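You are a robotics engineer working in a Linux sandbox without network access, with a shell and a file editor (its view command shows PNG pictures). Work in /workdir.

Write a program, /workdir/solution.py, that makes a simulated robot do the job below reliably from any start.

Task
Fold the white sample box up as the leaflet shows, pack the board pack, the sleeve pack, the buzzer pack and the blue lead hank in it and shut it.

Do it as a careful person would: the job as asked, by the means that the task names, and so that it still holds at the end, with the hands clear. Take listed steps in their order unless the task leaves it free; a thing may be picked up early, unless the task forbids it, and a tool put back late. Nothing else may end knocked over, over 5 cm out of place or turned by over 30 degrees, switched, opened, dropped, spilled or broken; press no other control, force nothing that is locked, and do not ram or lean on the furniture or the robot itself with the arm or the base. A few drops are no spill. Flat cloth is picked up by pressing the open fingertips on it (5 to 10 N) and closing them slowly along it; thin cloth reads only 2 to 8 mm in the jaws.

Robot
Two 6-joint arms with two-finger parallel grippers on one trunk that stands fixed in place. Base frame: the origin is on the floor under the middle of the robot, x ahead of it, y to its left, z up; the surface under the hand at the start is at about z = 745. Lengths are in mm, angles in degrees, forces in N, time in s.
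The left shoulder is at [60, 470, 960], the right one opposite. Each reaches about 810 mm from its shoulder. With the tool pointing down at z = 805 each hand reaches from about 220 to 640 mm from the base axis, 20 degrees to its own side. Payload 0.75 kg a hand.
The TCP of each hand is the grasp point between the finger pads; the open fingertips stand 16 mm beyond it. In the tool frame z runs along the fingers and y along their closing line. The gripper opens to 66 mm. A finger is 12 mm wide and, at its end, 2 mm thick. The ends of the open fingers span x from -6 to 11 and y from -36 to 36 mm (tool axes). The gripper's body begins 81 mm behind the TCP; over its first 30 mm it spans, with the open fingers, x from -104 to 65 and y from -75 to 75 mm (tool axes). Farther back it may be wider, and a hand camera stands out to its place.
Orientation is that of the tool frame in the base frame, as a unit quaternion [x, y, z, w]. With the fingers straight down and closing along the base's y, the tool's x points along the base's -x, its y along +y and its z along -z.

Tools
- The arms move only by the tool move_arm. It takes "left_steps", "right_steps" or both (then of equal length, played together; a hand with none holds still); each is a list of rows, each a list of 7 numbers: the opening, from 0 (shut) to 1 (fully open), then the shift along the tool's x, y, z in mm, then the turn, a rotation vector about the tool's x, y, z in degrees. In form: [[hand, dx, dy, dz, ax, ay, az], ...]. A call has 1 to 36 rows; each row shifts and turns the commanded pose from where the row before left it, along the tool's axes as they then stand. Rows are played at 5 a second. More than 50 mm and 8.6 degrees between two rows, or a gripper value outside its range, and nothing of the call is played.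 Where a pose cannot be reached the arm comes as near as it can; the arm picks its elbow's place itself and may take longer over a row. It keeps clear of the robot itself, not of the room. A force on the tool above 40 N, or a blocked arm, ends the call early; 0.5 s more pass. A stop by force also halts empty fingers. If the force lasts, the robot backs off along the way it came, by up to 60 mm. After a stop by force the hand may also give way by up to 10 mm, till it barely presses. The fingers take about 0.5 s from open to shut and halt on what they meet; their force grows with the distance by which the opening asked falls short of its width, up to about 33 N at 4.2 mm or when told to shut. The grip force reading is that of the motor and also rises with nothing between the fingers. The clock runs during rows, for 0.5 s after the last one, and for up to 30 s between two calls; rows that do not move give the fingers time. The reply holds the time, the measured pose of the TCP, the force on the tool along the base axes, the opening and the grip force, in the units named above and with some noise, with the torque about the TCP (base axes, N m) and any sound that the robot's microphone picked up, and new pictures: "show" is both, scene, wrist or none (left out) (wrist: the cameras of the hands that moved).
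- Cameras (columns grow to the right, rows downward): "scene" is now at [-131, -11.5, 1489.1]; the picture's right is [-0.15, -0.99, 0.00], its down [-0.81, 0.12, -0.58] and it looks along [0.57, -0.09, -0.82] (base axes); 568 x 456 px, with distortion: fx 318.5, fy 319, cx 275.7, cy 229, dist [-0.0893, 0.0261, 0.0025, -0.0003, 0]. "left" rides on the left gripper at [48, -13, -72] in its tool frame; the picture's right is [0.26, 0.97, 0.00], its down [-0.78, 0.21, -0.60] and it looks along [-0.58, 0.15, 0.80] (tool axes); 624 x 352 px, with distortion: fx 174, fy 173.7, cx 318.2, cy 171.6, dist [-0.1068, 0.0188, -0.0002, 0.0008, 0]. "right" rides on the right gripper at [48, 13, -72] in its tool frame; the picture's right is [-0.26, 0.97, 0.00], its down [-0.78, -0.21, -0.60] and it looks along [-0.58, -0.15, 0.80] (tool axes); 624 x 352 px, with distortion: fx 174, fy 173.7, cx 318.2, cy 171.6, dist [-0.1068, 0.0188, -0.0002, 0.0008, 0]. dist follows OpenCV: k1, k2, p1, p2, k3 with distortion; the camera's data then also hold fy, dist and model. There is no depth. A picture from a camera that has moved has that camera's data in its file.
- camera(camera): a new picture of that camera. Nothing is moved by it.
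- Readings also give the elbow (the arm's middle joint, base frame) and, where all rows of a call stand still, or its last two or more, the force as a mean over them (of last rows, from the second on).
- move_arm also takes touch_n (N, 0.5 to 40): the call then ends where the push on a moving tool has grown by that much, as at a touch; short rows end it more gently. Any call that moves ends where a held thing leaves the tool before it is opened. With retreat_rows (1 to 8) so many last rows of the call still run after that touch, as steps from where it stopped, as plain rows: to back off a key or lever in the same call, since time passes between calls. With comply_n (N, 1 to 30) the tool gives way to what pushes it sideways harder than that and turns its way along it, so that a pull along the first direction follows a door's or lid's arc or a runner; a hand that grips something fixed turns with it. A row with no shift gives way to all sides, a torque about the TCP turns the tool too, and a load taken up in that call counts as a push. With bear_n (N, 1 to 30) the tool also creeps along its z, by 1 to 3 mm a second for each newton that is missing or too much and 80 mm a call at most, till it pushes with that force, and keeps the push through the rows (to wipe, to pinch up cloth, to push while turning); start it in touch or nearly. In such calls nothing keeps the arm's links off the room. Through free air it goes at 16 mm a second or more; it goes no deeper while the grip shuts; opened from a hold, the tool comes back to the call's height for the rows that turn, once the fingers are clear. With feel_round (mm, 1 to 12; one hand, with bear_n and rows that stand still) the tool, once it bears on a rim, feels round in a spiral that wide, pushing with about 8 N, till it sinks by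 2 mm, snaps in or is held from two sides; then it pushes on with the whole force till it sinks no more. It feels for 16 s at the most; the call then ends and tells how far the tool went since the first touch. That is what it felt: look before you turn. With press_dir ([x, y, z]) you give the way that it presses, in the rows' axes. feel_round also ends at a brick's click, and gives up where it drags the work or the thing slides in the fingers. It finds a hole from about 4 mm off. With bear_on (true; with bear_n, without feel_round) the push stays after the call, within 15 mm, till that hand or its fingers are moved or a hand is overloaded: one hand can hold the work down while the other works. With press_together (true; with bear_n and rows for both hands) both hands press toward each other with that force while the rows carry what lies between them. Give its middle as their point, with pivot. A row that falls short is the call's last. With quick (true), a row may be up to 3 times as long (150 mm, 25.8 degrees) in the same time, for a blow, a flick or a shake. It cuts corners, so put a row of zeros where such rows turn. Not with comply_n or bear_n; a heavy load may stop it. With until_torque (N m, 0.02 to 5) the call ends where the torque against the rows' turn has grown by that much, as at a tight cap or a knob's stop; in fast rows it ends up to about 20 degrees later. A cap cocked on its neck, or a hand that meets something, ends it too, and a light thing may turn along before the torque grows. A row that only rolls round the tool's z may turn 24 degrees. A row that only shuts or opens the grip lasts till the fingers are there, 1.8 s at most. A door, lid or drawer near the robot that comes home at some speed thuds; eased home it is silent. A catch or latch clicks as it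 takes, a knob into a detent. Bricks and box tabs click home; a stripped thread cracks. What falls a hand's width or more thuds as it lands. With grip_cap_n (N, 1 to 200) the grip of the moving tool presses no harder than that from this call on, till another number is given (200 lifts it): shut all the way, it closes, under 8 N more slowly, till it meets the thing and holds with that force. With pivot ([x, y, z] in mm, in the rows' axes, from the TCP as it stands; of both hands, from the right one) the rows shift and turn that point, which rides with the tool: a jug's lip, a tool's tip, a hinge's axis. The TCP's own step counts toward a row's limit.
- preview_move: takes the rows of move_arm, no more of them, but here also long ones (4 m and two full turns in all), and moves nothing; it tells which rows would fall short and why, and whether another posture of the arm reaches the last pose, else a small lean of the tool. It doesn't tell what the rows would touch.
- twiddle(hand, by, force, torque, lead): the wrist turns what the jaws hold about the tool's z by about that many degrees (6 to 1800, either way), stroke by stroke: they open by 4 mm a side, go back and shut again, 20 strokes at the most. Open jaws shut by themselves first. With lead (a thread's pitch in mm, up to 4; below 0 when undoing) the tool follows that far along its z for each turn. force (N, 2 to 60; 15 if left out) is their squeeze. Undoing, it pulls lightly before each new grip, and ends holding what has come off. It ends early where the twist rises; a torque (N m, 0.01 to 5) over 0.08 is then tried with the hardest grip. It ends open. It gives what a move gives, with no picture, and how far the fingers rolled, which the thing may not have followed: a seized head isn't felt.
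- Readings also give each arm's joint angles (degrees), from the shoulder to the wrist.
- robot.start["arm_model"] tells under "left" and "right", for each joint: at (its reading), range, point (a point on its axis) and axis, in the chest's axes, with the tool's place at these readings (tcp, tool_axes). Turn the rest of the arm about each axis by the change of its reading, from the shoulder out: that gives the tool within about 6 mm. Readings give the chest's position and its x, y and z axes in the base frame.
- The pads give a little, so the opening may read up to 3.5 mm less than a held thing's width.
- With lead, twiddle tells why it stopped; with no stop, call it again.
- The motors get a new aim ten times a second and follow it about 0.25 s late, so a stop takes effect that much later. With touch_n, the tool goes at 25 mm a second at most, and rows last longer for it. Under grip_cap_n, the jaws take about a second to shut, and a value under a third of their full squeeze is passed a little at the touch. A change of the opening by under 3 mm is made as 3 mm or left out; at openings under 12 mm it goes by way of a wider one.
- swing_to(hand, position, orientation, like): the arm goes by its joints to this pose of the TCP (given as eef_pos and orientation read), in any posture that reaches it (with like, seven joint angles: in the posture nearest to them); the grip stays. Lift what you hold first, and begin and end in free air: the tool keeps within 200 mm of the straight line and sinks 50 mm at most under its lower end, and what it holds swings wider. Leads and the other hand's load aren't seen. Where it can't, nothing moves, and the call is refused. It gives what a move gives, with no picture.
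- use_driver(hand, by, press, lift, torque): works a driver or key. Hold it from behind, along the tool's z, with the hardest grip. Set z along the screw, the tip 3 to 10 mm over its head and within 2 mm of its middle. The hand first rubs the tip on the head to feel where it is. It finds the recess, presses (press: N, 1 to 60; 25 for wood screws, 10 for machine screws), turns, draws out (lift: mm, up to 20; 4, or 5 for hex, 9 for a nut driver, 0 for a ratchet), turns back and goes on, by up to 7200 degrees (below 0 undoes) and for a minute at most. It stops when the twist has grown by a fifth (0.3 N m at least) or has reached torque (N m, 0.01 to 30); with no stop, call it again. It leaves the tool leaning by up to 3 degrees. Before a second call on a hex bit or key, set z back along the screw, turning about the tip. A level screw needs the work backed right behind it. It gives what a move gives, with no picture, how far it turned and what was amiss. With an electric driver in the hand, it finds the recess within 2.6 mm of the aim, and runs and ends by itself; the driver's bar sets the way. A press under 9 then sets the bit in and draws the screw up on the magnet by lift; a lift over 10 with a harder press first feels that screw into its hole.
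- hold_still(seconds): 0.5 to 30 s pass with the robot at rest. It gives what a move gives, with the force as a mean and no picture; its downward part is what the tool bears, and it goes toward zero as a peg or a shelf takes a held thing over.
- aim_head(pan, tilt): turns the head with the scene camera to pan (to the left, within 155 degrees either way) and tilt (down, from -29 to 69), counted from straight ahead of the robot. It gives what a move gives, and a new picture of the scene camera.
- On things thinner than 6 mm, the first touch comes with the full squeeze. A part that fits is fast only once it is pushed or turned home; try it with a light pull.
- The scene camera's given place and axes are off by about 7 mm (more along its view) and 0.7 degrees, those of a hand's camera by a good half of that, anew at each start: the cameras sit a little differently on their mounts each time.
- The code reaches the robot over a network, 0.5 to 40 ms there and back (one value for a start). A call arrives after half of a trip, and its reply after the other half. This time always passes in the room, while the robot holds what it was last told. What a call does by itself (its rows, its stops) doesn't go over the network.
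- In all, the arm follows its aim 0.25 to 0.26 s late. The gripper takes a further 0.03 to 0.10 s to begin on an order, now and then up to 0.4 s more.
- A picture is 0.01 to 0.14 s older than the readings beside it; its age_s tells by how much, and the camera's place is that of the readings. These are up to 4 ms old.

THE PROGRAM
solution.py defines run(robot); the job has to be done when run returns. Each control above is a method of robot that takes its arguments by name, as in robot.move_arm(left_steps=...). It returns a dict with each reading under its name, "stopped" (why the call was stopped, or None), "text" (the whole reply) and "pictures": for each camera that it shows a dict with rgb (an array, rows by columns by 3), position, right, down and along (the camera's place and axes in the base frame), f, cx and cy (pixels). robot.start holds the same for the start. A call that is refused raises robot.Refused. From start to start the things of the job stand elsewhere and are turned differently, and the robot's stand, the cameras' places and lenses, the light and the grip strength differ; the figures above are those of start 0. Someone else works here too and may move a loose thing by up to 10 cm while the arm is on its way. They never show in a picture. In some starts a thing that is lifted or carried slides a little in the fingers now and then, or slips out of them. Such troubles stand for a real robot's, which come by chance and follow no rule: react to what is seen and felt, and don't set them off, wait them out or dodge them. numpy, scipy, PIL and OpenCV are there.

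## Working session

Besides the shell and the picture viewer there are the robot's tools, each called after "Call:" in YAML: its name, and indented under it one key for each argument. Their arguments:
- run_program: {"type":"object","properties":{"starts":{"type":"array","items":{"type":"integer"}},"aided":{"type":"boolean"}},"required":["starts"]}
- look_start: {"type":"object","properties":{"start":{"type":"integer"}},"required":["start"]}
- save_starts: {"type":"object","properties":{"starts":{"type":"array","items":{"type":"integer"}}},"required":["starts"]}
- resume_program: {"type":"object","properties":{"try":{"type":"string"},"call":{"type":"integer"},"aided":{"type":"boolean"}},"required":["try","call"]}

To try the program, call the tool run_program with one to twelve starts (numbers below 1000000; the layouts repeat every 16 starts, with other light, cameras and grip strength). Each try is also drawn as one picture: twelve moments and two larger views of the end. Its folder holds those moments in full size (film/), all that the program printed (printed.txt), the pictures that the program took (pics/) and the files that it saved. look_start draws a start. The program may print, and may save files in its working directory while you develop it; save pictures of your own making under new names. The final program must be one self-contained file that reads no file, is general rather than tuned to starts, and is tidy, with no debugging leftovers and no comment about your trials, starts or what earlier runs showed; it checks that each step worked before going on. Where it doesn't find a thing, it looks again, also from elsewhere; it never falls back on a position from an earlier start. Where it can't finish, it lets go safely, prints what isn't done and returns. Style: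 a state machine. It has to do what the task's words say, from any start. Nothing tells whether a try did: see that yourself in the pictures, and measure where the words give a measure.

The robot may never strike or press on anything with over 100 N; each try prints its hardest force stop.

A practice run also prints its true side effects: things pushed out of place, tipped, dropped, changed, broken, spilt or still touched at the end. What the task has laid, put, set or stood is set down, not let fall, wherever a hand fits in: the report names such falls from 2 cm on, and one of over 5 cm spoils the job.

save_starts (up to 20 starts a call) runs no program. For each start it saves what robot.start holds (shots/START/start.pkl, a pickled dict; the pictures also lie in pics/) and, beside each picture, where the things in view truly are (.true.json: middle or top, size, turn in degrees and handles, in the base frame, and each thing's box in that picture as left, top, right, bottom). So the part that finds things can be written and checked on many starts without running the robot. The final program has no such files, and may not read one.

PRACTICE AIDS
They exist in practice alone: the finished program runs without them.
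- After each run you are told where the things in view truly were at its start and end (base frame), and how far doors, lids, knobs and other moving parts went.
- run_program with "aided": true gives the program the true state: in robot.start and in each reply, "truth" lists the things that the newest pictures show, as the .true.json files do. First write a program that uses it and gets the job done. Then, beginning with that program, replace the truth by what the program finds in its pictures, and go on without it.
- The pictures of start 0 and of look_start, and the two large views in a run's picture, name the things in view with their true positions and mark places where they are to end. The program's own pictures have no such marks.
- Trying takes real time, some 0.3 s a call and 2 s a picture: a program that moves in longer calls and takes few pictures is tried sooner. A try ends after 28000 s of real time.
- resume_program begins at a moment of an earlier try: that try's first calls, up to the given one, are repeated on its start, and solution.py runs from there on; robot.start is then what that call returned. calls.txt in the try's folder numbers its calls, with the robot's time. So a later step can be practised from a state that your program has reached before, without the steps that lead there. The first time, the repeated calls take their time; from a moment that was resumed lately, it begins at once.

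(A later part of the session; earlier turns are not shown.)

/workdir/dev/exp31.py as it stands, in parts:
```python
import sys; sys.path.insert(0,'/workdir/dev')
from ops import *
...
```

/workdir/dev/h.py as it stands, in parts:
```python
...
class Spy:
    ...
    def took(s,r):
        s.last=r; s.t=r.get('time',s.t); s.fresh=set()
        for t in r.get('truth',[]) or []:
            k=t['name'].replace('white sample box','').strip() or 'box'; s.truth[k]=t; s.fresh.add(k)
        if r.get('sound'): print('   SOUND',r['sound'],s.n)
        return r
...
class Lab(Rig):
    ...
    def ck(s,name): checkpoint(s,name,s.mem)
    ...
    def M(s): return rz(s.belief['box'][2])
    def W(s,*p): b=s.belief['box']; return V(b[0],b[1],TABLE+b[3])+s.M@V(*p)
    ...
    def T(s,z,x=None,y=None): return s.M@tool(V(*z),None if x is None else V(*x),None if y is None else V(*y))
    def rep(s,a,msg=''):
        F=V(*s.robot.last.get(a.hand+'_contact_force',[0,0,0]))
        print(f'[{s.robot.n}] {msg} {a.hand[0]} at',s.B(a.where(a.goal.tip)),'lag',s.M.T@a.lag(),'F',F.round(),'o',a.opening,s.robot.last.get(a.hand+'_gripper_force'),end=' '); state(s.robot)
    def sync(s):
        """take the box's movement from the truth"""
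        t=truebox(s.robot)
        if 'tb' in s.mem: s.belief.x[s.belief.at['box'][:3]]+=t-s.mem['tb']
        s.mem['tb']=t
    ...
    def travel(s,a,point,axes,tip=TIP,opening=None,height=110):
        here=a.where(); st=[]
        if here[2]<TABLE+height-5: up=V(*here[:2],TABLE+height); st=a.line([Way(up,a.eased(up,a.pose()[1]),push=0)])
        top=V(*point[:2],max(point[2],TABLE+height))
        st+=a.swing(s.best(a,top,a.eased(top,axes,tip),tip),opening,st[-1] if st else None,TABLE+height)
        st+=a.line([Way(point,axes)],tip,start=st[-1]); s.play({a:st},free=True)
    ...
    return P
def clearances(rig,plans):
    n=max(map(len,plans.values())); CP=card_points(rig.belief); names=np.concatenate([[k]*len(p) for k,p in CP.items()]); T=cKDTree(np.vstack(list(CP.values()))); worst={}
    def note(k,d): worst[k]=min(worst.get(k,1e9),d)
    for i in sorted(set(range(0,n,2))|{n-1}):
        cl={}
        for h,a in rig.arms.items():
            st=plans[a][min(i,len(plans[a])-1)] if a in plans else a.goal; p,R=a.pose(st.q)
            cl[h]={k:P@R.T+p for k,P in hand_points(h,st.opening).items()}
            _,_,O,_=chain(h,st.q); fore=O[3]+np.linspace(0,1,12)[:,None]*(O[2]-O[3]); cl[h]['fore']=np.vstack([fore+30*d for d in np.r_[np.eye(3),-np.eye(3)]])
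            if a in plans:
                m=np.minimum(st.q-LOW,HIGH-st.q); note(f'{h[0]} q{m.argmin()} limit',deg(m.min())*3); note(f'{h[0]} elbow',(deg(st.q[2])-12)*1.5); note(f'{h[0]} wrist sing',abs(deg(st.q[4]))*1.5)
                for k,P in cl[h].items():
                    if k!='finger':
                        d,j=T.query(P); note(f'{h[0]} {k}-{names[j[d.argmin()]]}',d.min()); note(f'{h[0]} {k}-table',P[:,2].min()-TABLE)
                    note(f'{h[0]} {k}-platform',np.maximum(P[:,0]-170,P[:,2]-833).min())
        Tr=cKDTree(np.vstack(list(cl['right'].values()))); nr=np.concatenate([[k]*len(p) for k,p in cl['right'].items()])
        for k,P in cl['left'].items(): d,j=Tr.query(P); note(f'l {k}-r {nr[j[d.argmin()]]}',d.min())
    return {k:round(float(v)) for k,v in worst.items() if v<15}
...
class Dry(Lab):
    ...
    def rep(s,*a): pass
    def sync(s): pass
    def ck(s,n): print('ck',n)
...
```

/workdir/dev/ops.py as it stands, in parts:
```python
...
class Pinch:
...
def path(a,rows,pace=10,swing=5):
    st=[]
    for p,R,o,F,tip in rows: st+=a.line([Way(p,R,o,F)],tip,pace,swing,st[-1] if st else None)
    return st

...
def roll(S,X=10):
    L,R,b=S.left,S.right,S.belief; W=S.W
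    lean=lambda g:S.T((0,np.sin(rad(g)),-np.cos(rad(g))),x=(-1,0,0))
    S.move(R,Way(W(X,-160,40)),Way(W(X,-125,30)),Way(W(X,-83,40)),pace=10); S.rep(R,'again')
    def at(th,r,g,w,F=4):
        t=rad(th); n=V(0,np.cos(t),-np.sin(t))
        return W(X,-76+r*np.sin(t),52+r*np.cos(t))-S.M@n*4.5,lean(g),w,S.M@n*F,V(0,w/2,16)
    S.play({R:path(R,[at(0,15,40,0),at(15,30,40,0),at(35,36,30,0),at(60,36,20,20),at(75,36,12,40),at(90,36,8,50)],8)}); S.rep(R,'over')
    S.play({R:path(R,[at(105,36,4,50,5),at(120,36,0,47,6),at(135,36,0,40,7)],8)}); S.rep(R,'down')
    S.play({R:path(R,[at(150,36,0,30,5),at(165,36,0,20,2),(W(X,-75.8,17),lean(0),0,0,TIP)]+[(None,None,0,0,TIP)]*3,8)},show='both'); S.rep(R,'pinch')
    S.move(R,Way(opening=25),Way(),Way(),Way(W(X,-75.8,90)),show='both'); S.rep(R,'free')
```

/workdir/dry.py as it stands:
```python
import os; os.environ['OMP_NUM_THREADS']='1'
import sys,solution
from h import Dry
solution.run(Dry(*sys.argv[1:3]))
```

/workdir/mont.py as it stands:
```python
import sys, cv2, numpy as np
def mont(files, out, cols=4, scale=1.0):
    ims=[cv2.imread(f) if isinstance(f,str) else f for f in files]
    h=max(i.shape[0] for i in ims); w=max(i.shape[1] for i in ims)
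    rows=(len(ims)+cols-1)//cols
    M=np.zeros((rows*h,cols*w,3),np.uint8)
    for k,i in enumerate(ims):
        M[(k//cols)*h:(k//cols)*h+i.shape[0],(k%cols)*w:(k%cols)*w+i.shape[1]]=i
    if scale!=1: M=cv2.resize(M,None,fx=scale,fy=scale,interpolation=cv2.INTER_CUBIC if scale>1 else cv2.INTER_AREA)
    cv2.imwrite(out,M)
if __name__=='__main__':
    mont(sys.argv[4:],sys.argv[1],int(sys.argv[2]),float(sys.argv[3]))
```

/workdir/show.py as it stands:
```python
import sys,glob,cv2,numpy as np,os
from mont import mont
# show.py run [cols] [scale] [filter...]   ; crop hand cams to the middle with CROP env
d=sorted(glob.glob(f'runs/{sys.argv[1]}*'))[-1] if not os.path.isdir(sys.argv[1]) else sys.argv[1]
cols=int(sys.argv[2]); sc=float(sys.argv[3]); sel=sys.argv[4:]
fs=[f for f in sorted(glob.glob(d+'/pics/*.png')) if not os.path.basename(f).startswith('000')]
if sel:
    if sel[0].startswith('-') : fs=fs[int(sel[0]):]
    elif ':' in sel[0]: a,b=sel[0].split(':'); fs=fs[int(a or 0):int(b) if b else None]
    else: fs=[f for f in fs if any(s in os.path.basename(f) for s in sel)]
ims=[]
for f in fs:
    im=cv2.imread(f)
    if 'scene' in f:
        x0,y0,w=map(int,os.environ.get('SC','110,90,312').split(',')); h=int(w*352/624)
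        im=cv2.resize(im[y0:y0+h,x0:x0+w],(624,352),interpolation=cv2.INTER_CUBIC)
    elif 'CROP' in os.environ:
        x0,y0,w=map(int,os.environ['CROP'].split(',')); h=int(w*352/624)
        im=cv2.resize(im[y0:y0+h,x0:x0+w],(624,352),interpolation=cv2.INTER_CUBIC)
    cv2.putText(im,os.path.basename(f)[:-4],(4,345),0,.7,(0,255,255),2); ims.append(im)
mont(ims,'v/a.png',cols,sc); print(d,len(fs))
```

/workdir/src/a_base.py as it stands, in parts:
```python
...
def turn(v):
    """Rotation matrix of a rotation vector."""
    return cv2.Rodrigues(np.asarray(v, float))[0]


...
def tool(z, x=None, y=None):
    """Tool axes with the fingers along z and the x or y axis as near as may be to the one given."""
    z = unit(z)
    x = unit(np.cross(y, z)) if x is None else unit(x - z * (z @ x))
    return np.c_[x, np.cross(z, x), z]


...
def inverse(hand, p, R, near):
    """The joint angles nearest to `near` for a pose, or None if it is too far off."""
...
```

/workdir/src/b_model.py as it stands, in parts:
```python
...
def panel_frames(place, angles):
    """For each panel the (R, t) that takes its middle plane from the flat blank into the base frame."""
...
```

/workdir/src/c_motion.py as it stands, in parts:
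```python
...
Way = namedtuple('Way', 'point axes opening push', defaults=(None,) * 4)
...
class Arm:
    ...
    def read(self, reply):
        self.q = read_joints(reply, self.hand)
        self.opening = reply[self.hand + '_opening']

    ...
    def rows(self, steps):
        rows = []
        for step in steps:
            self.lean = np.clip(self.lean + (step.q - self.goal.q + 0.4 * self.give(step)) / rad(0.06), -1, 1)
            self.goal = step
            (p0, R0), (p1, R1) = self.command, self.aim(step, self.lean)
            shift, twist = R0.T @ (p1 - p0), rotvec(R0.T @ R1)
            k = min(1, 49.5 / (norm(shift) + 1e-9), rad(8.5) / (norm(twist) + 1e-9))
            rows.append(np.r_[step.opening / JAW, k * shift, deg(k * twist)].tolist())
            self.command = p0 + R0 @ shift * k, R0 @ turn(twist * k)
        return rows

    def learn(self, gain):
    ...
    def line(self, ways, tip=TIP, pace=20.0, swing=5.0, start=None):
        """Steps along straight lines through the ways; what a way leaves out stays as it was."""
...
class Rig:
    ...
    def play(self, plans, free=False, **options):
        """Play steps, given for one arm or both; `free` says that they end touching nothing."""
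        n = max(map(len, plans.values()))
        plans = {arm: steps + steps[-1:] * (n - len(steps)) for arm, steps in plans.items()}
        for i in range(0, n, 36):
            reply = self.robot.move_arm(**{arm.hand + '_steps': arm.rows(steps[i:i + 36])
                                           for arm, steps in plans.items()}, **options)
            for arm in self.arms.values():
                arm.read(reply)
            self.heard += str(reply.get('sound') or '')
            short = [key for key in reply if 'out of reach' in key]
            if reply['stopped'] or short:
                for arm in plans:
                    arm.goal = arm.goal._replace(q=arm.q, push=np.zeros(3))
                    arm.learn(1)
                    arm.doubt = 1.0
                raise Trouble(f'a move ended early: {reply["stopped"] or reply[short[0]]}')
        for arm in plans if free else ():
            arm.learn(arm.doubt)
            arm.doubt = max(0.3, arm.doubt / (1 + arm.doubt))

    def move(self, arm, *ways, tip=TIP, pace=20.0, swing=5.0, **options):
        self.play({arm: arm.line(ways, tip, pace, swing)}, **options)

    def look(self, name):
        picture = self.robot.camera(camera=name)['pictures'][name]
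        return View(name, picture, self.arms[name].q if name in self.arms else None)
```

Call:
resume_program:
  try: "030_start9"
  call: 56
  aided: true

```text
start 9: the program ran to its end; ended at 406 s after 51 calls; force stops 0; side effects: kit box left side is still touched; picture: runs/034_start9/film.png
truly, at the start (base frame, mm): white sample box middle [397.0, 111.0, 746.0], turned 10.0 degrees; board pack middle [413.0, -224.0, 755.0], turned -66.0 degrees; white sample box inside top [397.0, 112.0, 748.0], turned 10.0 degrees; sleeve pack middle [294.0, -170.0, 754.0], turned -55.0 degrees; buzzer pack middle [607.0, -235.0, 754.0], turned 80.0 degrees; blue lead hank middle [438.0, -137.0, 755.0], turned 149.0 degrees; white sample box left side middle [287.0, 90.0, 746.0], turned to -0.0 degrees (shut 90.0, open 0.0); white sample box left front ear middle [306.0, -13.0, 746.0], turned to -0.0 degrees (shut 90.0, open 0.0); white sample box left back ear middle [268.0, 193.0, 746.0], turned to 0.0 degrees (shut 90.0, open 0.0); white sample box front wall middle [416.0, 8.0, 746.0], turned to -0.0 degrees (shut 90.0, open 0.0); white sample box wall top middle [421.0, -21.0, 746.0], turned to -0.0 degrees (shut 90.0, open 0.0); white sample box inner wall middle [426.0, -49.0, 746.0], turned to -0.0 degrees (shut 90.0, open 0.0); white sample box back wall middle [378.0, 214.0, 746.0], turned to -0.0 degrees (shut 90.0, open 0.0); white sample box right side middle [507.0, 131.0, 746.0], turned to -0.0 degrees (shut 90.0, open 0.0); white sample box left lid wing middle [260.0, 296.0, 746.0], turned to 0.0 degrees (shut 90.0, open 0.0); white sample box right front ear middle [526.0, 28.0, 746.0], turned to -0.0 degrees (shut 90.0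, open 0.0)
truly, at the end (base frame, mm): white sample box middle [388.0, 20.0, 747.0], turned -1.0 degrees; board pack middle [413.0, -224.0, 755.0], turned -66.0 degrees; white sample box inside top [388.0, 22.0, 748.0], turned -1.0 degrees; sleeve pack middle [294.0, -170.0, 754.0], turned -55.0 degrees; buzzer pack middle [607.0, -235.0, 754.0], turned 80.0 degrees; blue lead hank middle [438.0, -137.0, 755.0], turned 149.0 degrees; white sample box left side middle [302.0, 21.0, 772.0], turned to 89.5 degrees (shut 90.0, open 0.0); white sample box inner wall middle [387.0, -69.0, 805.0], turned to 55.4 degrees (shut 90.0, open 0.0); white sample box left back ear middle [331.0, 99.0, 772.0], turned to 85.6 degrees (shut 90.0, open 0.0); white sample box wall top middle [387.0, -92.0, 789.0], turned to 45.3 degrees (shut 90.0, open 0.0); white sample box front wall middle [387.0, -76.0, 766.0], turned to 49.5 degrees (shut 90.0, open 0.0); white sample box right front ear middle [445.0, -57.0, 772.0], turned to 87.4 degrees (shut 90.0, open 0.0); white sample box left front ear middle [330.0, -56.0, 773.0], turned to 86.8 degrees (shut 90.0, open 0.0); white sample box back wall middle [390.0, 125.0, 746.0], turned to 0.2 degrees (shut 90.0, open 0.0); white sample box right side middle [475.0, 19.0, 772.0], turned to 90.0 degrees (shut 90.0, open 0.0); white sample box right back ear middle [447.0, 96.0, 772.0], turned to 87.5 degrees (shut 90.0, open 0.0)
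truly, parts that move: white sample box left side turns from 90 (shut) to 0 (open) degrees: -0 at the start, -0 to 155.8 on the way, 89.5 at the end; white sample box left front ear turns from 90 (shut) to 0 (open) degrees: -0 at the start, -62.2 to 142.2 on the way, 86.8 at the end; white sample box left back ear turns from 90 (shut) to 0 (open) degrees: 0 at the start, -62.1 to 144 on the way, 85.6 at the end; white sample box front wall turns from 90 (shut) to 0 (open) degrees: -0 at the start, -3.7 to 90.5 on the way, 49.5 at the end; white sample box wall top turns from 90 (shut) to 0 (open) degrees: -0 at the start, -0.2 to 88.1 on the way, 45.3 at the end; white sample box inner wall turns from 90 (shut) to 0 (open) degrees: -0 at the start, -0 to 110.6 on the way, 55.4 at the end; white sample box back wall turns from 90 (shut) to 0 (open) degrees: -0 at the start, -1.2 to 0.2 on the way, 0.2 at the end; white sample box right side turns from 90 (shut) to 0 (open) degrees: -0 at the start, -0 to 152.3 on the way, 90 at the end
 rfe=146.5 rbe?=-22.8
[86] lfe held l at [-71.1 -52.1  28. ] lag [ 2.1  3.2 -0. ] F [ 2. -8. -6.] o 2.2 26.9 | box [372.0, 168.0, 750.0] 2.0 0 ls=86.1 lfe=142.2 lbe=85.8 fw=-3.7 top=1.2 in=2.3 bw=-0.4 rs=89.6 rfe=87.4 rbe?=-22.8
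[91] grip l at [-86.4  26.   28.9] lag [-0.1  2.  -2.9] F [-8.  5. 11.] o 2.0 27.1 | box [373.0, 166.0, 746.0] 2.0 0 ls=90.8 lfe=84.7 lbe=85.7 top=0.4 rs=89.6 rfe=87.3 rbe?=-22.8
[92] carried l at [-76.9 -14.4  28.8] lag [ 1.6  0.4 -2.8] F [-8.  9.  8.] o 2.0 26.8 | box [385.0, 124.0, 747.0] 1.0 0 ls=90.4 lfe=84.7 lbe?=85.7 top=0.4 rs=89.6 rfe=87.3 rbe?=-22.8
== checkpoint held: call 93 t=375.4
[96] under r at [  -9.7 -181.9   10. ] lag [-0.3 -0.1 -0. ] F [-8. -9.  5.] o 0.0 21.4 | box [385.0, 121.0, 771.0] 0.0 6 ls=86.9 lfe=84.7 lbe?=85.7 top=0.4 rs=89.6 rfe=87.3 rbe?=-22.8 lid=0.6
[97] ramp r at [  -3.4 -153.2   28.5] lag [-1.6  3.2  1.5] F [-10. -14.   7.] o 0.0 21.4 | box [387.0, 127.0, 746.0] 2.0 0 ls=90.3 lfe=85.1 lbe?=85.7 fw=26.3 top=12.1 in=10.9 rs=89.6 rfe=87.3 rbe?=-22.8
[98] up r at [  8.6 -79.9  40.5] lag [ 1.4 -3.1 -0.5] F [-11. -18.   5.] o 0.0 21.5 | box [389.0, 127.0, 746.0] 3.0 0 ls=90.2 lfe=90.0 lbe?=85.7 fw=90.5 top=1.3 in=1.4 rs=89.4 rfe=90.0 rbe?=-22.8
[100] carried l at [-84.8 -70.3  28.9] lag [-1.1  1.  -2.9] F [-6.  9.  6.] o 2.0 27.3 | box [388.0, 23.0, 747.0] 0.0 0 ls=89.9 lfe=86.4 lbe?=85.7 fw=41.3 top=1.4 in=1.3 rs=89.4 rfe=87.4 rbe?=-22.8
== checkpoint up: call 101 t=392.4
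[102] again r at [ 10.3 -86.   37.4] lag [-0.3  3.   2.6] F [-10. -11.   4.] o 0.0 21.5 | box [389.0, 23.0, 747.0] 0.0 0 ls=90.0 lfe=89.3 lbe?=85.7 fw=85.1 top=1.3 in=1.4 rs=89.3 rfe=89.3 rbe?=-22.8
[103] over r at [  5.5 -39.4  53.6] lag [ 4.5 -0.6  2.9] F [-13. -14.   5.] o 50.5 0.3 | box [392.0, 29.0, 746.0] 3.0 0 ls=90.1 lfe=89.2 lbe?=85.7 fw=81.7 top=88.1 in=11.5 rs=89.3 lw=1.4 rfe=89.0 rbe?=-22.8
[104] down r at [  8.8 -56.8  23.2] lag [1.2 9.4 6.5] F [0. 6. 6.] o 40.5 1.6 | box [391.0, 24.0, 747.0] 1.0 0 ls=89.7 lfe=89.5 lbe?=85.7 fw=88.0 top=82.4 in=71.4 rs=90.0 lw=1.4 rfe=89.5 rbe?=-22.8
[105] pinch r at [ 12.3 -77.9  20.1] lag [-2.3  2.1 -3.1] F [11. 12. -2.] o 8.3 26.9 | box [390.0, 22.0, 746.0] 0.0 0 ls=89.6 lfe=89.7 lbe?=85.7 fw=90.1 top=69.4 in=110.6 rs=90.0 lw=1.4 rfe=89.7 rbe=87.6
[106] free r at [ 11.3 -76.6  89.1] lag [-1.3  0.8  0.9] F [-0. -1. -8.] o 23.0 0.0 | box [388.0, 20.0, 747.0] -1.0 0 ls=89.4 lfe=86.7 lbe=85.6 fw=49.7 top=45.3 in=55.4 rs=90.0 lw?=1.4 rfe=87.5 rbe=87.5
== checkpoint front: call 107 t=406.2
```

```bash
cd /workdir; grep -E "over|held|free|SOUND" runs/034_start9/printed.txt | head -8 | cut -c1-220; SC=140,130,220 python3 show.py 034 2 1 -4
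```

```text
[64] over l at [52.  11.6 22.7] lag [ 3.1 -1.6 -3.5] F [17. -8. 15.] o 65.9 0.6 | box [370.0, 170.0, 746.0] 3.0 0 ls=72.5 rs=142.0 rfe=-9.2 rbe=-9.3
[65] held l at [52.  11.6 22.7] lag [ 3.1 -1.6 -3.5] F [ 5. -2. 13.] o 65.9 0.5 | box [367.0, 170.0, 746.0] 4.0 0 ls=72.5 rs=152.3 rfe=-49.9 rbe=-49.9
[66] free l at [110.1   9.6  80.8] lag [-0.1  0.4 -0.8] F [-12.   7.   1.] o 65.9 0.1 | box [366.0, 170.0, 747.0] 4.0 0 ls=72.5 rs=90.6 rfe=-22.7 rbe=-22.8
[68] over l at [-50.7   9.4  22.6] lag [-4.4  0.6 -3.4] F [-7.  1. 27.] o 66.1 0.8 | box [374.0, 168.0, 746.0] 1.0 0 ls=142.9 lfe=-10.5 lbe=-10.6 rs=90.6 rfe=-22.7 rbe=-22.8
[69] held l at [-50.7   9.4  22.6] lag [-4.4  0.6 -3.4] F [-3. -2. 15.] o 66.1 0.5 | box [374.0, 168.0, 746.0] 1.0 0 ls=155.8 lfe=-62.2 lbe=-62.1 rs=90.6 rfe=-22.7 rbe=-22.8
[70] free l at [-109.7    9.8   79.8] lag [-0.3  0.2  0.2] F [ 9. -8. -4.] o 65.9 0.0 | box [374.0, 168.0, 747.0] 1.0 0 ls=93.0 lfe=-33.6 lbe=-33.6 rs=90.6 rfe=-22.7 rbe?=-22.8
== checkpoint over: call 71 t=257.7
[74] rbe held l at [62.5 38.5 27.7] lag [0.6 1.2 0.3] F [-5.  4.  3.] o 2.0 27.5 | box [375.0, 167.0, 747.0] 1.0 1 ls=93.0 lfe=-33.6 lbe=-33.6 fw=0.5 bw=-0.8 rs=90.1 rfe=-22.7 rbe?=-22.8
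runs/034_start9 4
```

View /workdir/v/a.png

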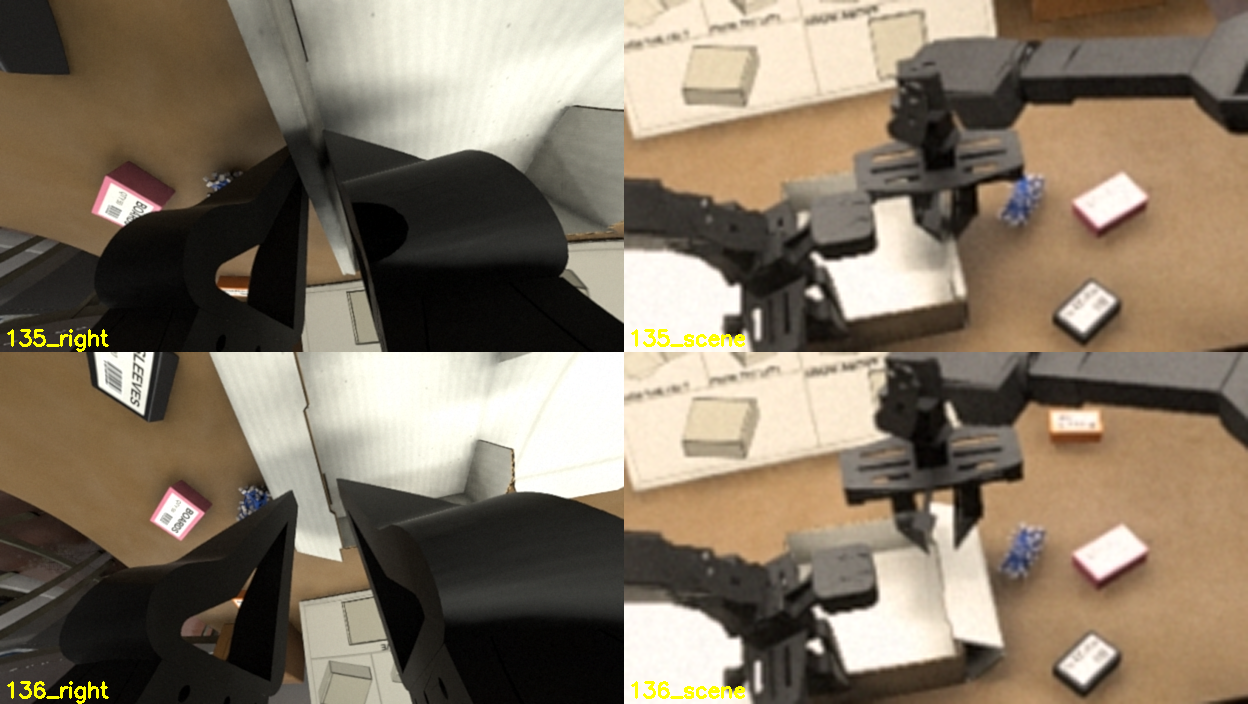

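```bash
cd /workdir && python3 - <<'E'
s=open('dev/ops.py').read()
s=s.replace("""    S.move(R,Way(opening=25),Way(),Way(),Way(W(X,-75.8,90)),show='both'); S.rep(R,'free')\n""","")
s=s.replace("""[(None,None,0,0,TIP)]*3,8)},show='both')""","""[(None,None,0,0,TIP)]*3,8)})""")
open('dev/ops.py','w').write(s)
E
cat > solution.py <<'E'
import sys; sys.path.insert(0,'/workdir/dev')
from ops import *
@guard
def run(S):
    L,R,b=S.left,S.right,S.belief; W=S.W; X=10
    roll(S); S.ck('pinch')
    S.robot.hold_still(seconds=3); S.rep(R,'3s')
    S.move(R,Way(push=V(0,0,-8)),Way(),Way()); S.rep(R,'8')
    S.move(R,Way(push=V(0,0,-16)),Way(),Way()); S.rep(R,'16')
    S.robot.hold_still(seconds=3); S.rep(R,'3s')
    S.move(R,Way(W(X,-75.8,8),push=V(0,0,-16)),Way(),Way(),pace=3,show='wrist'); S.rep(R,'16')
    S.move(R,Way(push=0),Way(opening=16),Way(),Way(),Way(),show='wrist'); S.rep(R,'open')
    S.move(R,Way(opening=25),Way(),Way(),Way(W(X,-75.8,90)),show='both'); S.rep(R,'free'); S.ck('front')
E
python3 dry.py 034 up
```

```text
ck pinch
ck front
```

Call:
resume_program:
  try: "034_start9"
  call: 101
  aided: true

```text
start 9: the program ran to its end; ended at 421 s after 13 calls; force stops 0; side effects: kit box left side is still touched; picture: runs/035_start9/film.png
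truly, at the start (base frame, mm): white sample box middle [397.0, 111.0, 746.0], turned 10.0 degrees; board pack middle [413.0, -224.0, 755.0], turned -66.0 degrees; white sample box inside top [397.0, 112.0, 748.0], turned 10.0 degrees; sleeve pack middle [294.0, -170.0, 754.0], turned -55.0 degrees; buzzer pack middle [607.0, -235.0, 754.0], turned 80.0 degrees; blue lead hank middle [438.0, -137.0, 755.0], turned 149.0 degrees; white sample box left side middle [287.0, 90.0, 746.0], turned to -0.0 degrees (shut 90.0, open 0.0); white sample box left front ear middle [306.0, -13.0, 746.0], turned to -0.0 degrees (shut 90.0, open 0.0); white sample box left back ear middle [268.0, 193.0, 746.0], turned to 0.0 degrees (shut 90.0, open 0.0); white sample box front wall middle [416.0, 8.0, 746.0], turned to -0.0 degrees (shut 90.0, open 0.0); white sample box wall top middle [421.0, -21.0, 746.0], turned to -0.0 degrees (shut 90.0, open 0.0); white sample box inner wall middle [426.0, -49.0, 746.0], turned to -0.0 degrees (shut 90.0, open 0.0); white sample box back wall middle [378.0, 214.0, 746.0], turned to -0.0 degrees (shut 90.0, open 0.0); white sample box right side middle [507.0, 131.0, 746.0], turned to -0.0 degrees (shut 90.0, open 0.0); white sample box left lid wing middle [260.0, 296.0, 746.0], turned to 0.0 degrees (shut 90.0, open 0.0); white sample box right front ear middle [526.0, 28.0, 746.0], turned to -0.0 degrees (shut 90.0, open 0.0)
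truly, at the end (base frame, mm): white sample box middle [390.0, 22.0, 746.0], turned 0.0 degrees; board pack middle [413.0, -224.0, 755.0], turned -66.0 degrees; white sample box inside top [390.0, 23.0, 748.0], turned 0.0 degrees; sleeve pack middle [294.0, -170.0, 754.0], turned -55.0 degrees; buzzer pack middle [607.0, -235.0, 754.0], turned 80.0 degrees; blue lead hank middle [438.0, -137.0, 755.0], turned 149.0 degrees; white sample box left side middle [303.0, 22.0, 772.0], turned to 89.8 degrees (shut 90.0, open 0.0); white sample box left back ear middle [332.0, 100.0, 772.0], turned to 85.6 degrees (shut 90.0, open 0.0); white sample box wall top middle [390.0, -54.0, 799.0], turned to 73.4 degrees (shut 90.0, open 0.0); white sample box inner wall middle [390.0, -50.0, 774.0], turned to 105.5 degrees (shut 90.0, open 0.0); white sample box front wall middle [390.0, -57.0, 772.0], turned to 89.7 degrees (shut 90.0, open 0.0); white sample box right front ear middle [447.0, -54.0, 772.0], turned to 89.6 degrees (shut 90.0, open 0.0); white sample box left front ear middle [333.0, -54.0, 772.0], turned to 89.6 degrees (shut 90.0, open 0.0); white sample box back wall middle [390.0, 127.0, 747.0], turned to 0.1 degrees (shut 90.0, open 0.0); white sample box right side middle [476.0, 22.0, 772.0], turned to 89.9 degrees (shut 90.0, open 0.0); white sample box right back ear middle [448.0, 99.0, 772.0], turned to 87.6 degrees (shut 90.0, open 0.0)
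truly, parts that move: white sample box left side turns from 90 (shut) to 0 (open) degrees: -0 at the start, -0 to 155.8 on the way, 89.8 at the end; white sample box left front ear turns from 90 (shut) to 0 (open) degrees: -0 at the start, -62.2 to 142.2 on the way, 89.6 at the end; white sample box left back ear turns from 90 (shut) to 0 (open) degrees: 0 at the start, -62.1 to 144 on the way, 85.6 at the end; white sample box front wall turns from 90 (shut) to 0 (open) degrees: -0 at the start, -3.7 to 90.5 on the way, 89.7 at the end; white sample box wall top turns from 90 (shut) to 0 (open) degrees: -0 at the start, -0.2 to 87.2 on the way, 73.4 at the end; white sample box inner wall turns from 90 (shut) to 0 (open) degrees: -0 at the start, -0 to 107.5 on the way, 105.5 at the end; white sample box back wall turns from 90 (shut) to 0 (open) degrees: -0 at the start, -1.2 to 0.8 on the way, 0.1 at the end; white sample box right side turns from 90 (shut) to 0 (open) degrees: -0 at the start, -0 to 152.3 on the way, 89.9 at the end
resumed /workdir/runs/034_start9/ck.pkl up
[102] again r at [ 10.3 -85.6  37.4] lag [-0.3  2.6  2.6] F [ -9. -12.   6.] o 0.0 21.1 | box [388.0, 23.0, 746.0] 0.0 0 ls=90.0 lfe=89.4 lbe=85.7 fw=86.0 top=1.3 in=1.4 rs=89.3 rfe=89.3 rbe=87.9
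[103] over r at [  4.9 -39.1  53.9] lag [ 5.1 -0.9  2.6] F [-14. -14.   4.] o 49.8 0.0 | box [392.0, 28.0, 746.0] 3.0 0 ls=89.9 lfe=89.2 lbe=85.7 fw=82.3 top=87.2 in=11.6 rs=89.3 rfe=89.1 rbe=87.8
[104] down r at [  9.  -57.   23.3] lag [1.  9.6 6.4] F [-0.  7.  6.] o 40.7 1.4 | box [390.0, 23.0, 746.0] 1.0 0 ls=89.7 lfe=89.5 lbe=85.7 fw=87.9 top=82.6 in=70.0 rs=90.0 rfe=89.5 rbe=87.7
[105] pinch r at [ 13.3 -78.4  20.3] lag [-3.3  2.6 -3.3] F [10. 10. -2.] o 8.3 27.0 | box [390.0, 22.0, 747.0] 0.0 0 ls=88.8 lfe=89.6 lbe=85.6 fw=89.9 top=72.8 in=107.4 rs=90.0 rfe=89.6 rbe=87.6
== checkpoint pinch: call 106 t=403.9
[107] 3s r at [ 13.3 -78.4  20.3] lag [-3.3  2.6 -3.3] F [ 8.  6. -2.] o 8.3 26.9 | box [390.0, 22.0, 747.0] 0.0 0 ls=89.5 lfe=89.6 lbe=85.6 fw=89.9 top=72.8 in=107.4 rs=90.0 rfe=89.6 rbe=87.6
[108] 8 r at [ 13.2 -78.3  20.1] lag [-3.2  2.5 -3.1] F [ 4.  3. 17.] o 8.3 26.9 | box [390.0, 22.0, 746.0] 0.0 0 ls=89.5 lfe=89.6 lbe=85.6 fw=89.9 top=72.7 in=107.5 rs=90.0 rfe=89.6 rbe=87.6
[109] 16 r at [ 13.2 -78.3  20.1] lag [-3.2  2.5 -3.1] F [ 0. -2. 19.] o 8.3 26.9 | box [390.0, 22.0, 746.0] 0.0 0 ls=89.5 lfe=89.6 lbe=85.6 fw=90.0 top=72.7 in=107.5 rs=89.9 rfe=89.6 rbe=87.6
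[110] 3s r at [ 13.2 -78.3  20.1] lag [-3.2  2.5 -3.1] F [ 0. -2. 20.] o 8.3 26.8 | box [390.0, 22.0, 746.0] 0.0 0 ls=89.5 lfe=89.6 lbe=85.6 fw=90.0 top=72.8 in=107.4 rs=89.9 rfe=89.6 rbe=87.6
[111] 16 r at [ 13.3 -78.   19.9] lag [ -3.3   2.2 -11.9] F [-0. -4. 30.] o 8.3 27.2 | box [390.0, 22.0, 746.0] 0.0 0 ls=89.6 lfe=89.9 lbe=85.6 fw=90.4 top=73.4 in=106.8 rs=89.9 rfe=89.9 rbe=87.6
[112] open r at [  9.5 -79.5   4.3] lag [0.5 3.7 3.7] F [-5. -6.  4.] o 16.2 0.1 | box [390.0, 22.0, 746.0] 0.0 0 ls=89.8 lfe=89.6 lbe=85.6 fw=89.7 top=73.4 in=105.5 rs=89.9 rfe=89.6 rbe=87.6
[113] free r at [ 11.  -77.2  88.3] lag [-1.   1.4  1.7] F [-0. -0. -8.] o 25.3 0.1 | box [390.0, 22.0, 746.0] 0.0 0 ls=89.8 lfe=89.6 lbe=85.6 fw=89.7 top=73.4 in=105.5 rs=89.9 rfe=89.6 rbe=87.6
== checkpoint front: call 114 t=420.7
```

```bash
cd /workdir && python3 - <<'E'
s=open('dev/h.py').read()
s=s.replace("if r.get('sound'): print('   SOUND',r['sound'],s.n)","""x={k:v for k,v in r.items() if not k.startswith(('left_','right_','chest','head')) and k not in('time','text','pictures','truth','arm_model') and v}
        if x: print('   EXTRA',s.n,str(x)[:300])
        for l in r.get('text','').split('\\n'):
            if any(w in l.lower() for w in('sound','click','thud','hear')): print('   SOUND',s.n,l[:200])""")
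open('dev/h.py','w').write(s)
E
cat > solution.py <<'E'
import sys; sys.path.insert(0,'/workdir/dev')
from ops import *
@guard
def run(S):
    L,R,b=S.left,S.right,S.belief; W=S.W; X=10
    S.sync(); S.set(fw=90,top=75,inn=105)
    A=S.T((.25,.0,-1),x=(0,-1,0))
    A=S.T((0,.1,-1),x=(0,-1,0))
    S.travel(R,W(X,-74,65),A,opening=66,height=70)
    S.move(R,Way(W(X,-74,56)),Way(push=V(0,0,-6)),Way(),Way(),pace=4,show='wrist'); S.rep(R,'6')
    for F in (12,18,24):
        S.move(R,Way(push=V(0,0,-F)),Way(),Way()); S.rep(R,str(F))
    S.robot.hold_still(seconds=3); S.rep(R,'3s'); print(S.robot.last.get('text'))
    S.move(R,Way(push=0),Way(W(X,-74,90)),show='wrist'); S.rep(R,'free'); S.ck('pressed')
E
python3 dry.py 035 front
```

```text
None
ck pressed
```

Call:
resume_program:
  try: "035_start9"
  call: 114
  aided: true

```text
start 9: the program ran to its end; ended at 435 s after 8 calls; force stops 0; side effects: kit box left side is still touched; picture: runs/036_start9/film.png
truly, at the start (base frame, mm): white sample box middle [397.0, 111.0, 746.0], turned 10.0 degrees; board pack middle [413.0, -224.0, 755.0], turned -66.0 degrees; white sample box inside top [397.0, 112.0, 748.0], turned 10.0 degrees; sleeve pack middle [294.0, -170.0, 754.0], turned -55.0 degrees; buzzer pack middle [607.0, -235.0, 754.0], turned 80.0 degrees; blue lead hank middle [438.0, -137.0, 755.0], turned 149.0 degrees; white sample box left side middle [287.0, 90.0, 746.0], turned to -0.0 degrees (shut 90.0, open 0.0); white sample box left front ear middle [306.0, -13.0, 746.0], turned to -0.0 degrees (shut 90.0, open 0.0); white sample box left back ear middle [268.0, 193.0, 746.0], turned to 0.0 degrees (shut 90.0, open 0.0); white sample box front wall middle [416.0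, 8.0, 746.0], turned to -0.0 degrees (shut 90.0, open 0.0); white sample box wall top middle [421.0, -21.0, 746.0], turned to -0.0 degrees (shut 90.0, open 0.0); white sample box inner wall middle [426.0, -49.0, 746.0], turned to -0.0 degrees (shut 90.0, open 0.0); white sample box back wall middle [378.0, 214.0, 746.0], turned to -0.0 degrees (shut 90.0, open 0.0); white sample box right side middle [507.0, 131.0, 746.0], turned to -0.0 degrees (shut 90.0, open 0.0); white sample box left lid wing middle [260.0, 296.0, 746.0], turned to 0.0 degrees (shut 90.0, open 0.0); white sample box right front ear middle [526.0, 28.0, 746.0], turned to -0.0 degrees (shut 90.0, open 0.0)
truly, at the end (base frame, mm): white sample box middle [389.0, 20.0, 746.0], turned 0.0 degrees; board pack middle [413.0, -224.0, 755.0], turned -66.0 degrees; white sample box inside top [389.0, 22.0, 748.0], turned 0.0 degrees; sleeve pack middle [294.0, -170.0, 754.0], turned -55.0 degrees; buzzer pack middle [607.0, -235.0, 754.0], turned 80.0 degrees; blue lead hank middle [438.0, -137.0, 755.0], turned 149.0 degrees; white sample box left side middle [303.0, 21.0, 772.0], turned to 89.8 degrees (shut 90.0, open 0.0); white sample box left back ear middle [332.0, 99.0, 772.0], turned to 85.6 degrees (shut 90.0, open 0.0); white sample box wall top middle [389.0, -56.0, 798.0], turned to 83.9 degrees (shut 90.0, open 0.0); white sample box inner wall middle [389.0, -52.0, 773.0], turned to 95.2 degrees (shut 90.0, open 0.0); white sample box front wall middle [389.0, -59.0, 772.0], turned to 89.5 degrees (shut 90.0, open 0.0); white sample box back wall middle [390.0, 125.0, 746.0], turned to 0.0 degrees (shut 90.0, open 0.0); white sample box right side middle [476.0, 20.0, 772.0], turned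 to 89.9 degrees (shut 90.0, open 0.0); white sample box right back ear middle [448.0, 97.0, 772.0], turned to 87.6 degrees (shut 90.0, open 0.0); white sample box left lid wing middle [289.0, 228.0, 747.0], turned to 1.3 degrees (shut 90.0, open 0.0); white sample box lid middle [390.0, 225.0, 747.0], turned to -0.0 degrees (shut 90.0, open 0.0)
truly, parts that move: white sample box left side turns from 90 (shut) to 0 (open) degrees: -0 at the start, -0 to 90 on the way, 89.8 at the end; white sample box left front ear turns from 90 (shut) to 0 (open) degrees: -0 at the start, -0 to 89.9 on the way, 89.6 at the end; white sample box left back ear turns from 90 (shut) to 0 (open) degrees: 0 at the start, 0 to 85.7 on the way, 85.6 at the end; white sample box front wall turns from 90 (shut) to 0 (open) degrees: -0 at the start, -0 to 90.4 on the way, 89.5 at the end; white sample box wall top turns from 90 (shut) to 0 (open) degrees: -0 at the start, -0 to 87.2 on the way, 83.9 at the end; white sample box inner wall turns from 90 (shut) to 0 (open) degrees: -0 at the start, -0 to 107.5 on the way, 95.2 at the end; white sample box back wall turns from 90 (shut) to 0 (open) degrees: -0 at the start, -0 to 0.1 on the way, 0 at the end; white sample box right side turns from 90 (shut) to 0 (open) degrees: -0 at the start, -0 to 90 on the way, 89.9 at the end
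ool's z of": [220.0, -130.0], 'heard': 'click, click'}
   SOUND 116 heard: click, click
[116] 6 r at [ 10.1 -73.4  54.9] lag [-0.1 -0.6  1.1] F [13. 14. 12.] o 65.2 0.1 | box [390.0, 22.0, 746.0] 0.0 0 ls=89.8 lfe?=89.6 lbe=85.6 fw=89.5 top=81.0 in=98.1 rs=89.9 lw=1.4 rfe=89.6 rbe=87.6
   EXTRA 117 {"right joints allow a turn about the tool's z of": [220.0, -130.0]}
[117] 12 r at [ 10.1 -73.7  54.9] lag [-0.1 -0.3  1.1] F [10. 12. 13.] o 65.2 0.1 | box [390.0, 22.0, 746.0] 0.0 0 ls=89.8 lfe?=89.6 lbe=85.6 fw=89.5 top=81.0 in=98.1 rs=89.9 lw=1.4 rfe=89.6 rbe=87.6
   EXTRA 118 {"right joints allow a turn about the tool's z of": [220.0, -130.0]}
[118] 18 r at [  9.9 -73.9  54.9] lag [ 0.1 -0.1  1.1] F [10. 13. 17.] o 65.2 0.2 | box [390.0, 21.0, 746.0] 0.0 0 ls=89.8 lfe?=89.6 lbe=85.6 fw=89.4 top=81.0 in=98.0 rs=89.9 lw=1.3 rfe=89.6 rbe=87.6
   EXTRA 119 {"right joints allow a turn about the tool's z of": [220.0, -130.0]}
[119] 24 r at [  9.5 -73.8  54.5] lag [ 0.5 -0.2  1.5] F [18. 22. 22.] o 65.2 0.1 | box [390.0, 21.0, 746.0] 0.0 0 ls=89.8 lfe?=89.6 lbe=85.6 fw=89.4 top=83.5 in=95.6 rs=89.9 lw=1.3 rfe=89.6 rbe=87.6
[120] 3s r at [  9.5 -73.8  54.5] lag [ 0.5 -0.2  1.5] F [15. 19. 22.] o 65.2 0.1 | box [389.0, 21.0, 747.0] 0.0 0 ls=89.8 lfe?=89.6 lbe=85.6 fw=89.4 top=83.9 in=95.2 rs=89.9 lw=1.3 rfe=89.6 rbe=87.6
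time: 432.7
left_eef_pos: [305.5, 56.0, 791.1]
left_orientation: [0.684, 0.688, -0.168, 0.174]
left_contact_force: [1.1, -0.7, 5.2]
left_mean force: [1.3, -0.51, 5.08]
left_wrist_torque: [-0.01, -0.05, 0.01]
left_opening: 2.0
left_gripper_force: 26.7
left_joint angles: [52.8, 29.9, 0.0, 108.0, 41.5, 24.4, -72.5]
left_elbow: [182.0, 310.0, 1190.0]
right_eef_pos: [398.1, -54.9, 818.0]
right_orientation: [-0.699, 0.712, 0.055, 0.029]
right_contact_force: [14.6, 19.4, 22.5]
right_mean force: [16.42, 20.42, 22.93]
right_wrist_torque: [-0.12, 0.23, -0.09]
right_opening: 65.2
right_gripper_force: 0.1
right_joint angles: [48.6, 43.0, 0.0, 71.1, 6.9, 62.3, -43.4]
right_elbow: [224.1, -284.0, 1139.1]
chest position: [-0.2, 0.1, 960.0]
chest axes: [[1.0, 0.0, 0.0002], [0.0, 1.0, -0.0002], [-0.0002, 0.0002, 1.0]]
head pan, tilt: [-11.1, 56.2]
   EXTRA 121 {"right joints allow a turn about the tool's z of": [210.0, -130.0]}
[121] free r at [ 10.4 -75.6  88.5] lag [-0.4  1.6  1.5] F [-0. -0. -8.] o 65.2 0.1 | box [389.0, 20.0, 746.0] 0.0 0 ls=89.8 lfe?=89.6 lbe=85.6 fw=89.5 top=83.9 in=95.2 rs=89.9 lw=1.3 rfe=89.6 rbe=87.6
== checkpoint pressed: call 122 t=434.8
```

```bash
cd /workdir
sed -i "s/reply.get('sound')/reply.get('heard')/" src/c_motion.py && python3 - <<'E'
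s=open('dev/h.py').read()
a=s.index("        x={k:v for k,v in r.items() if not k.startswith(('left_'"); b=s.index("        return r\n    def __getattr__")
s=s[:a]+"        if r.get('heard'): print('   HEARD',s.n,r['heard'])\n"+s[b:]
s=s.replace("                    note(f'{h[0]} {k}-platform'","                    note(f'{h[0]} {k}-leaflet',(LEAF+.3*(P[:,2]-TABLE)-P[:,0]).min())\n                    note(f'{h[0]} {k}-platform'")
s=s.replace("def clearances","LEAF=555\ndef clearances")
open('dev/h.py','w').write(s)
E
cat >> dev/ops.py <<'E'

def frame(S,name,pitch=0,**ang):
    b=S.belief; a=b['creases'].copy()
    for k,v in ang.items(): a[CREASES.index(k.replace('_',' '))]=rad(v)
    R,t=panel_frames(b['box'],a)[name]; Q=turn(S.M@EX*rad(pitch)); c=S.W(0,-80.5,0)
    return Q@R,c+Q@(t-c)
def on(F,p,z,x,**k): return Way(F[0]@V(*p)+F[1],F[0]@tool(V(*z),x=V(*x)),**k)
def both(S,a,wa,o,wo,**k):
    A,B=a.line(wa,**k),o.line(wo,**k); n=max(len(A),len(B))
    f=lambda L:[L[int(np.ceil((i+1)*len(L)/n))-1] for i in range(n)]
    S.play({a:f(A),o:f(B)})
def front_grip(S,pitch=0,X=0,z=20,**k): return on(frame(S,'floor',pitch),(X,-75.7,z),(.2,0,-1),(-1,0,0),**k)
def wing(S,s,back,lid,over=152,cone=25,wait=15,r=30):
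    L=S.left; name=('left','right')[s>0]+'_wing'; c=rad(cone); z=V(-s*np.sin(c),-np.cos(c),0)
    w=lambda a,d=0,**k:on(frame(S,name.replace('_',' '),back=back,lid=lid,**{name:a}),V(s*(82+r),238,0)-z*d,z,(-s,0,0),**k)
    S.set(bw=back,lid=lid); w0=w(0,50); S.travel(L,w0.point,w0.axes,opening=66,height=230)
    S.move(L,w(0),show='wrist'); S.rep(L,'at wing')
    S.move(L,Way(opening=0),*[Way()]*5,*[w(a) for a in np.linspace(0,over,22)],swing=8,show='both'); S.rep(L,'twisted')
    S.robot.hold_still(seconds=wait); S.rep(L,'held'); S.set(**{name[0]+'w':90})
    S.move(L,*[w(a) for a in np.linspace(over,90,9)],Way(opening=30),Way(),Way(),Way(),w(90,60),swing=8,show='scene'); S.rep(L,'free')
E
cat > solution.py <<'E'
import sys; sys.path.insert(0,'/workdir/dev')
from ops import *
@guard
def run(S):
    L,R,b=S.left,S.right,S.belief; W=S.W; X=10
    S.sync(); S.set(fw=90,top=85,inn=95,lw=0)
    g=front_grip(S); S.travel(R,g.point,g.axes,opening=40,height=80); S.move(R,Way(opening=0),Way(),Way(),Way()); S.rep(R,'grip')
    S.move(L,Way(opening=30),Way(),Way(),Way(W(-86.5,60,90)))
    P=30; fx=-1
    f=lambda p,back,lid,flap=0,d=0,**k:on(frame(S,'flap',p,back=back,lid=lid,flap=flap),(0,295+d,0),(0,-1,0),(fx,0,0),**k)
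    w=f(P,-6,-4,d=55); S.travel(L,w.point,w.axes,opening=66,height=140)
    S.move(R,*[front_grip(S,p) for p in np.linspace(0,P,9)],show='both'); S.rep(R,'pitched')
    S.move(L,f(P,-6,-4),show='wrist'); S.move(L,Way(opening=0),*[Way()]*5); S.rep(L,'flap')
    K=np.linspace(0,1,22)
    both(S,L,[f(P*max(0,1-2*k),-6+94*k,-4+12*min(1,3*k)) for k in K],R,[front_grip(S,P*max(0,1-2*k)) for k in K],pace=30,swing=7); S.look('scene'); S.rep(L,'up')
    S.robot.hold_still(seconds=10); S.rep(L,'held')
    S.move(L,*[f(0,a,0) for a in np.linspace(88,45,9)],Way(opening=40),Way(),Way(),Way(),f(0,45,0,d=60),pace=30,show='scene'); S.rep(L,'free'); S.ck('lidup')
    wing(S,1,45,-2); wing(S,-1,45,-2); S.ck('wings')
E
python3 dry.py 036 pressed
```

```text
  line [7] {'l mount-r rail': 9}
ck lidup
  line [18, 158] {'l finger-leaflet': -7, 'l rail-leaflet': -4, 'l mount-leaflet': -68, 'l body-leaflet': -18, 'l fore-leaflet': -3}
  line [18, 159] {'l finger-leaflet': -3, 'l rail-leaflet': 0, 'l mount-leaflet': -64, 'l body-leaflet': -14, 'l fore-leaflet': 1}
TROUBLE the left arm does not reach [444. 208. 866.]
[('h.py', 181), ('solution.py', 18), ('ops.py', 160), ('c_motion.py', 159), ('c_motion.py', 105)]
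```

```bash
cd /workdir && cat > /tmp/p.py <<'E'
import sys; sys.path.insert(0,'/workdir/dev')
from ops import *
S=Dry('036','pressed'); L=S.left
for s,place in ((1,(370,20,15)),(1,(370,60,25)),(-1,(400,20,-10)),(-1,(389,20,0))):
  for back,cone in ((45,25),(65,25)):
    S.belief.x[S.belief.at['box'][:3]]=place[0],place[1],rad(place[2])
    name=('left','right')[s>0]+' wing'; c=rad(cone); z=V(-s*np.sin(c),-np.cos(c),0); q=READY
    print(s,place,back,cone)
    for a in (0,40,80,120,152):
        w=on(frame(S,name,back=back,lid=0,**{name:a}),V(s*112,238,0),z,(-s,0,0))
        q1=inverse('left',w.point-w.axes@TIP,w.axes,q); q=q if q1 is None else q1; print('  ',a,None if q1 is None else deg(q).round(),end='')
    print()
E
OMP_NUM_THREADS=1 python3 /tmp/p.py
```

```text
1 (370, 20, 15) 45 25
   0 [ 11.  29. 101.  54.  70. -14.]   40 [ 19.  24.  98.  38.  65. -32.]   80 [ 28.  15. 106.  23.  51. -52.]   120 [ 37.   6. 121.   9.  28. -70.]   152 [ 40.   2. 135. -14.   4. -74.]
1 (370, 20, 15) 65 25
   0 [22. 31. 83. 35. 77. 20.]   40 [30. 33. 71. 19. 84. -3.]   80 [ 39.  29.  76.   4.  78. -28.]   120 [ 47.  19.  93. -11.  60. -51.]   152 [ 50.  11. 110. -23.  41. -68.]
1 (370, 60, 25) 45 25
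   0 [  4.  20. 119.  59.  64. -20.]   40 [ 14.  13. 115.  41.  57. -33.]   80 [ 26.   5. 120.  23.  44. -46.]   120 [ 37.  -2. 132.  -1.  25. -52.]   152 [ 44.  -5. 144. -72.  10.  -6.]
1 (370, 60, 25) 65 25
   0 [ 16.  20. 101.  38.  68.  19.]   40 [26. 22. 90. 20. 75. -0.]   80 [ 36.  19.  91.   4.  71. -21.]   120 [ 46.  12. 104. -12.  58. -41.]   152 [ 51.   5. 118. -27.  43. -54.]
-1 (400, 20, -10) 45 25
   0 [ 25.   2. 149. -71. -33. -76.]   40 [  35.   -2.  137. -133.  -22.   32.]   80 [  34.    6.  118. -156.  -45.   91.]   120 [  28.   19.  102. -152.  -67.  121.]   152 [  22.   28.   94. -145.  -79.  142.]
-1 (400, 20, -10) 65 25
   0 [  47.   -5.  136.   13.   15. -149.]   40 [ 53.   2. 119. -11.  40. -85.]   80 [ 50.  14.  99.  -3.  63. -58.]   120 [ 43.  25.  84.   9.  80. -32.]   152 [ 35.  30.  79.  20.  86. -12.]
-1 (389, 20, 0) 45 25
   0 [ 44.  -4. 157. -25. -24. -98.]   40 [ 49.  -7. 142.  15.  12. -98.]   80 [ 42.   1. 126.  20.  38. -70.]   120 [ 32.  11. 114.  31.  58. -50.]   152 [ 24.  19. 110.  41.  67. -34.]
-1 (389, 20, 0) 65 25
   0 [ 60.  -6. 137. -34.  19. -84.]   40 [ 62.   3. 119. -19.  44. -62.]   80 [ 56.  13. 101.  -4.  64. -42.]   120 [ 46.  21.  91.  11.  76. -20.]   152 [38. 23. 91. 23. 78. -3.]
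```

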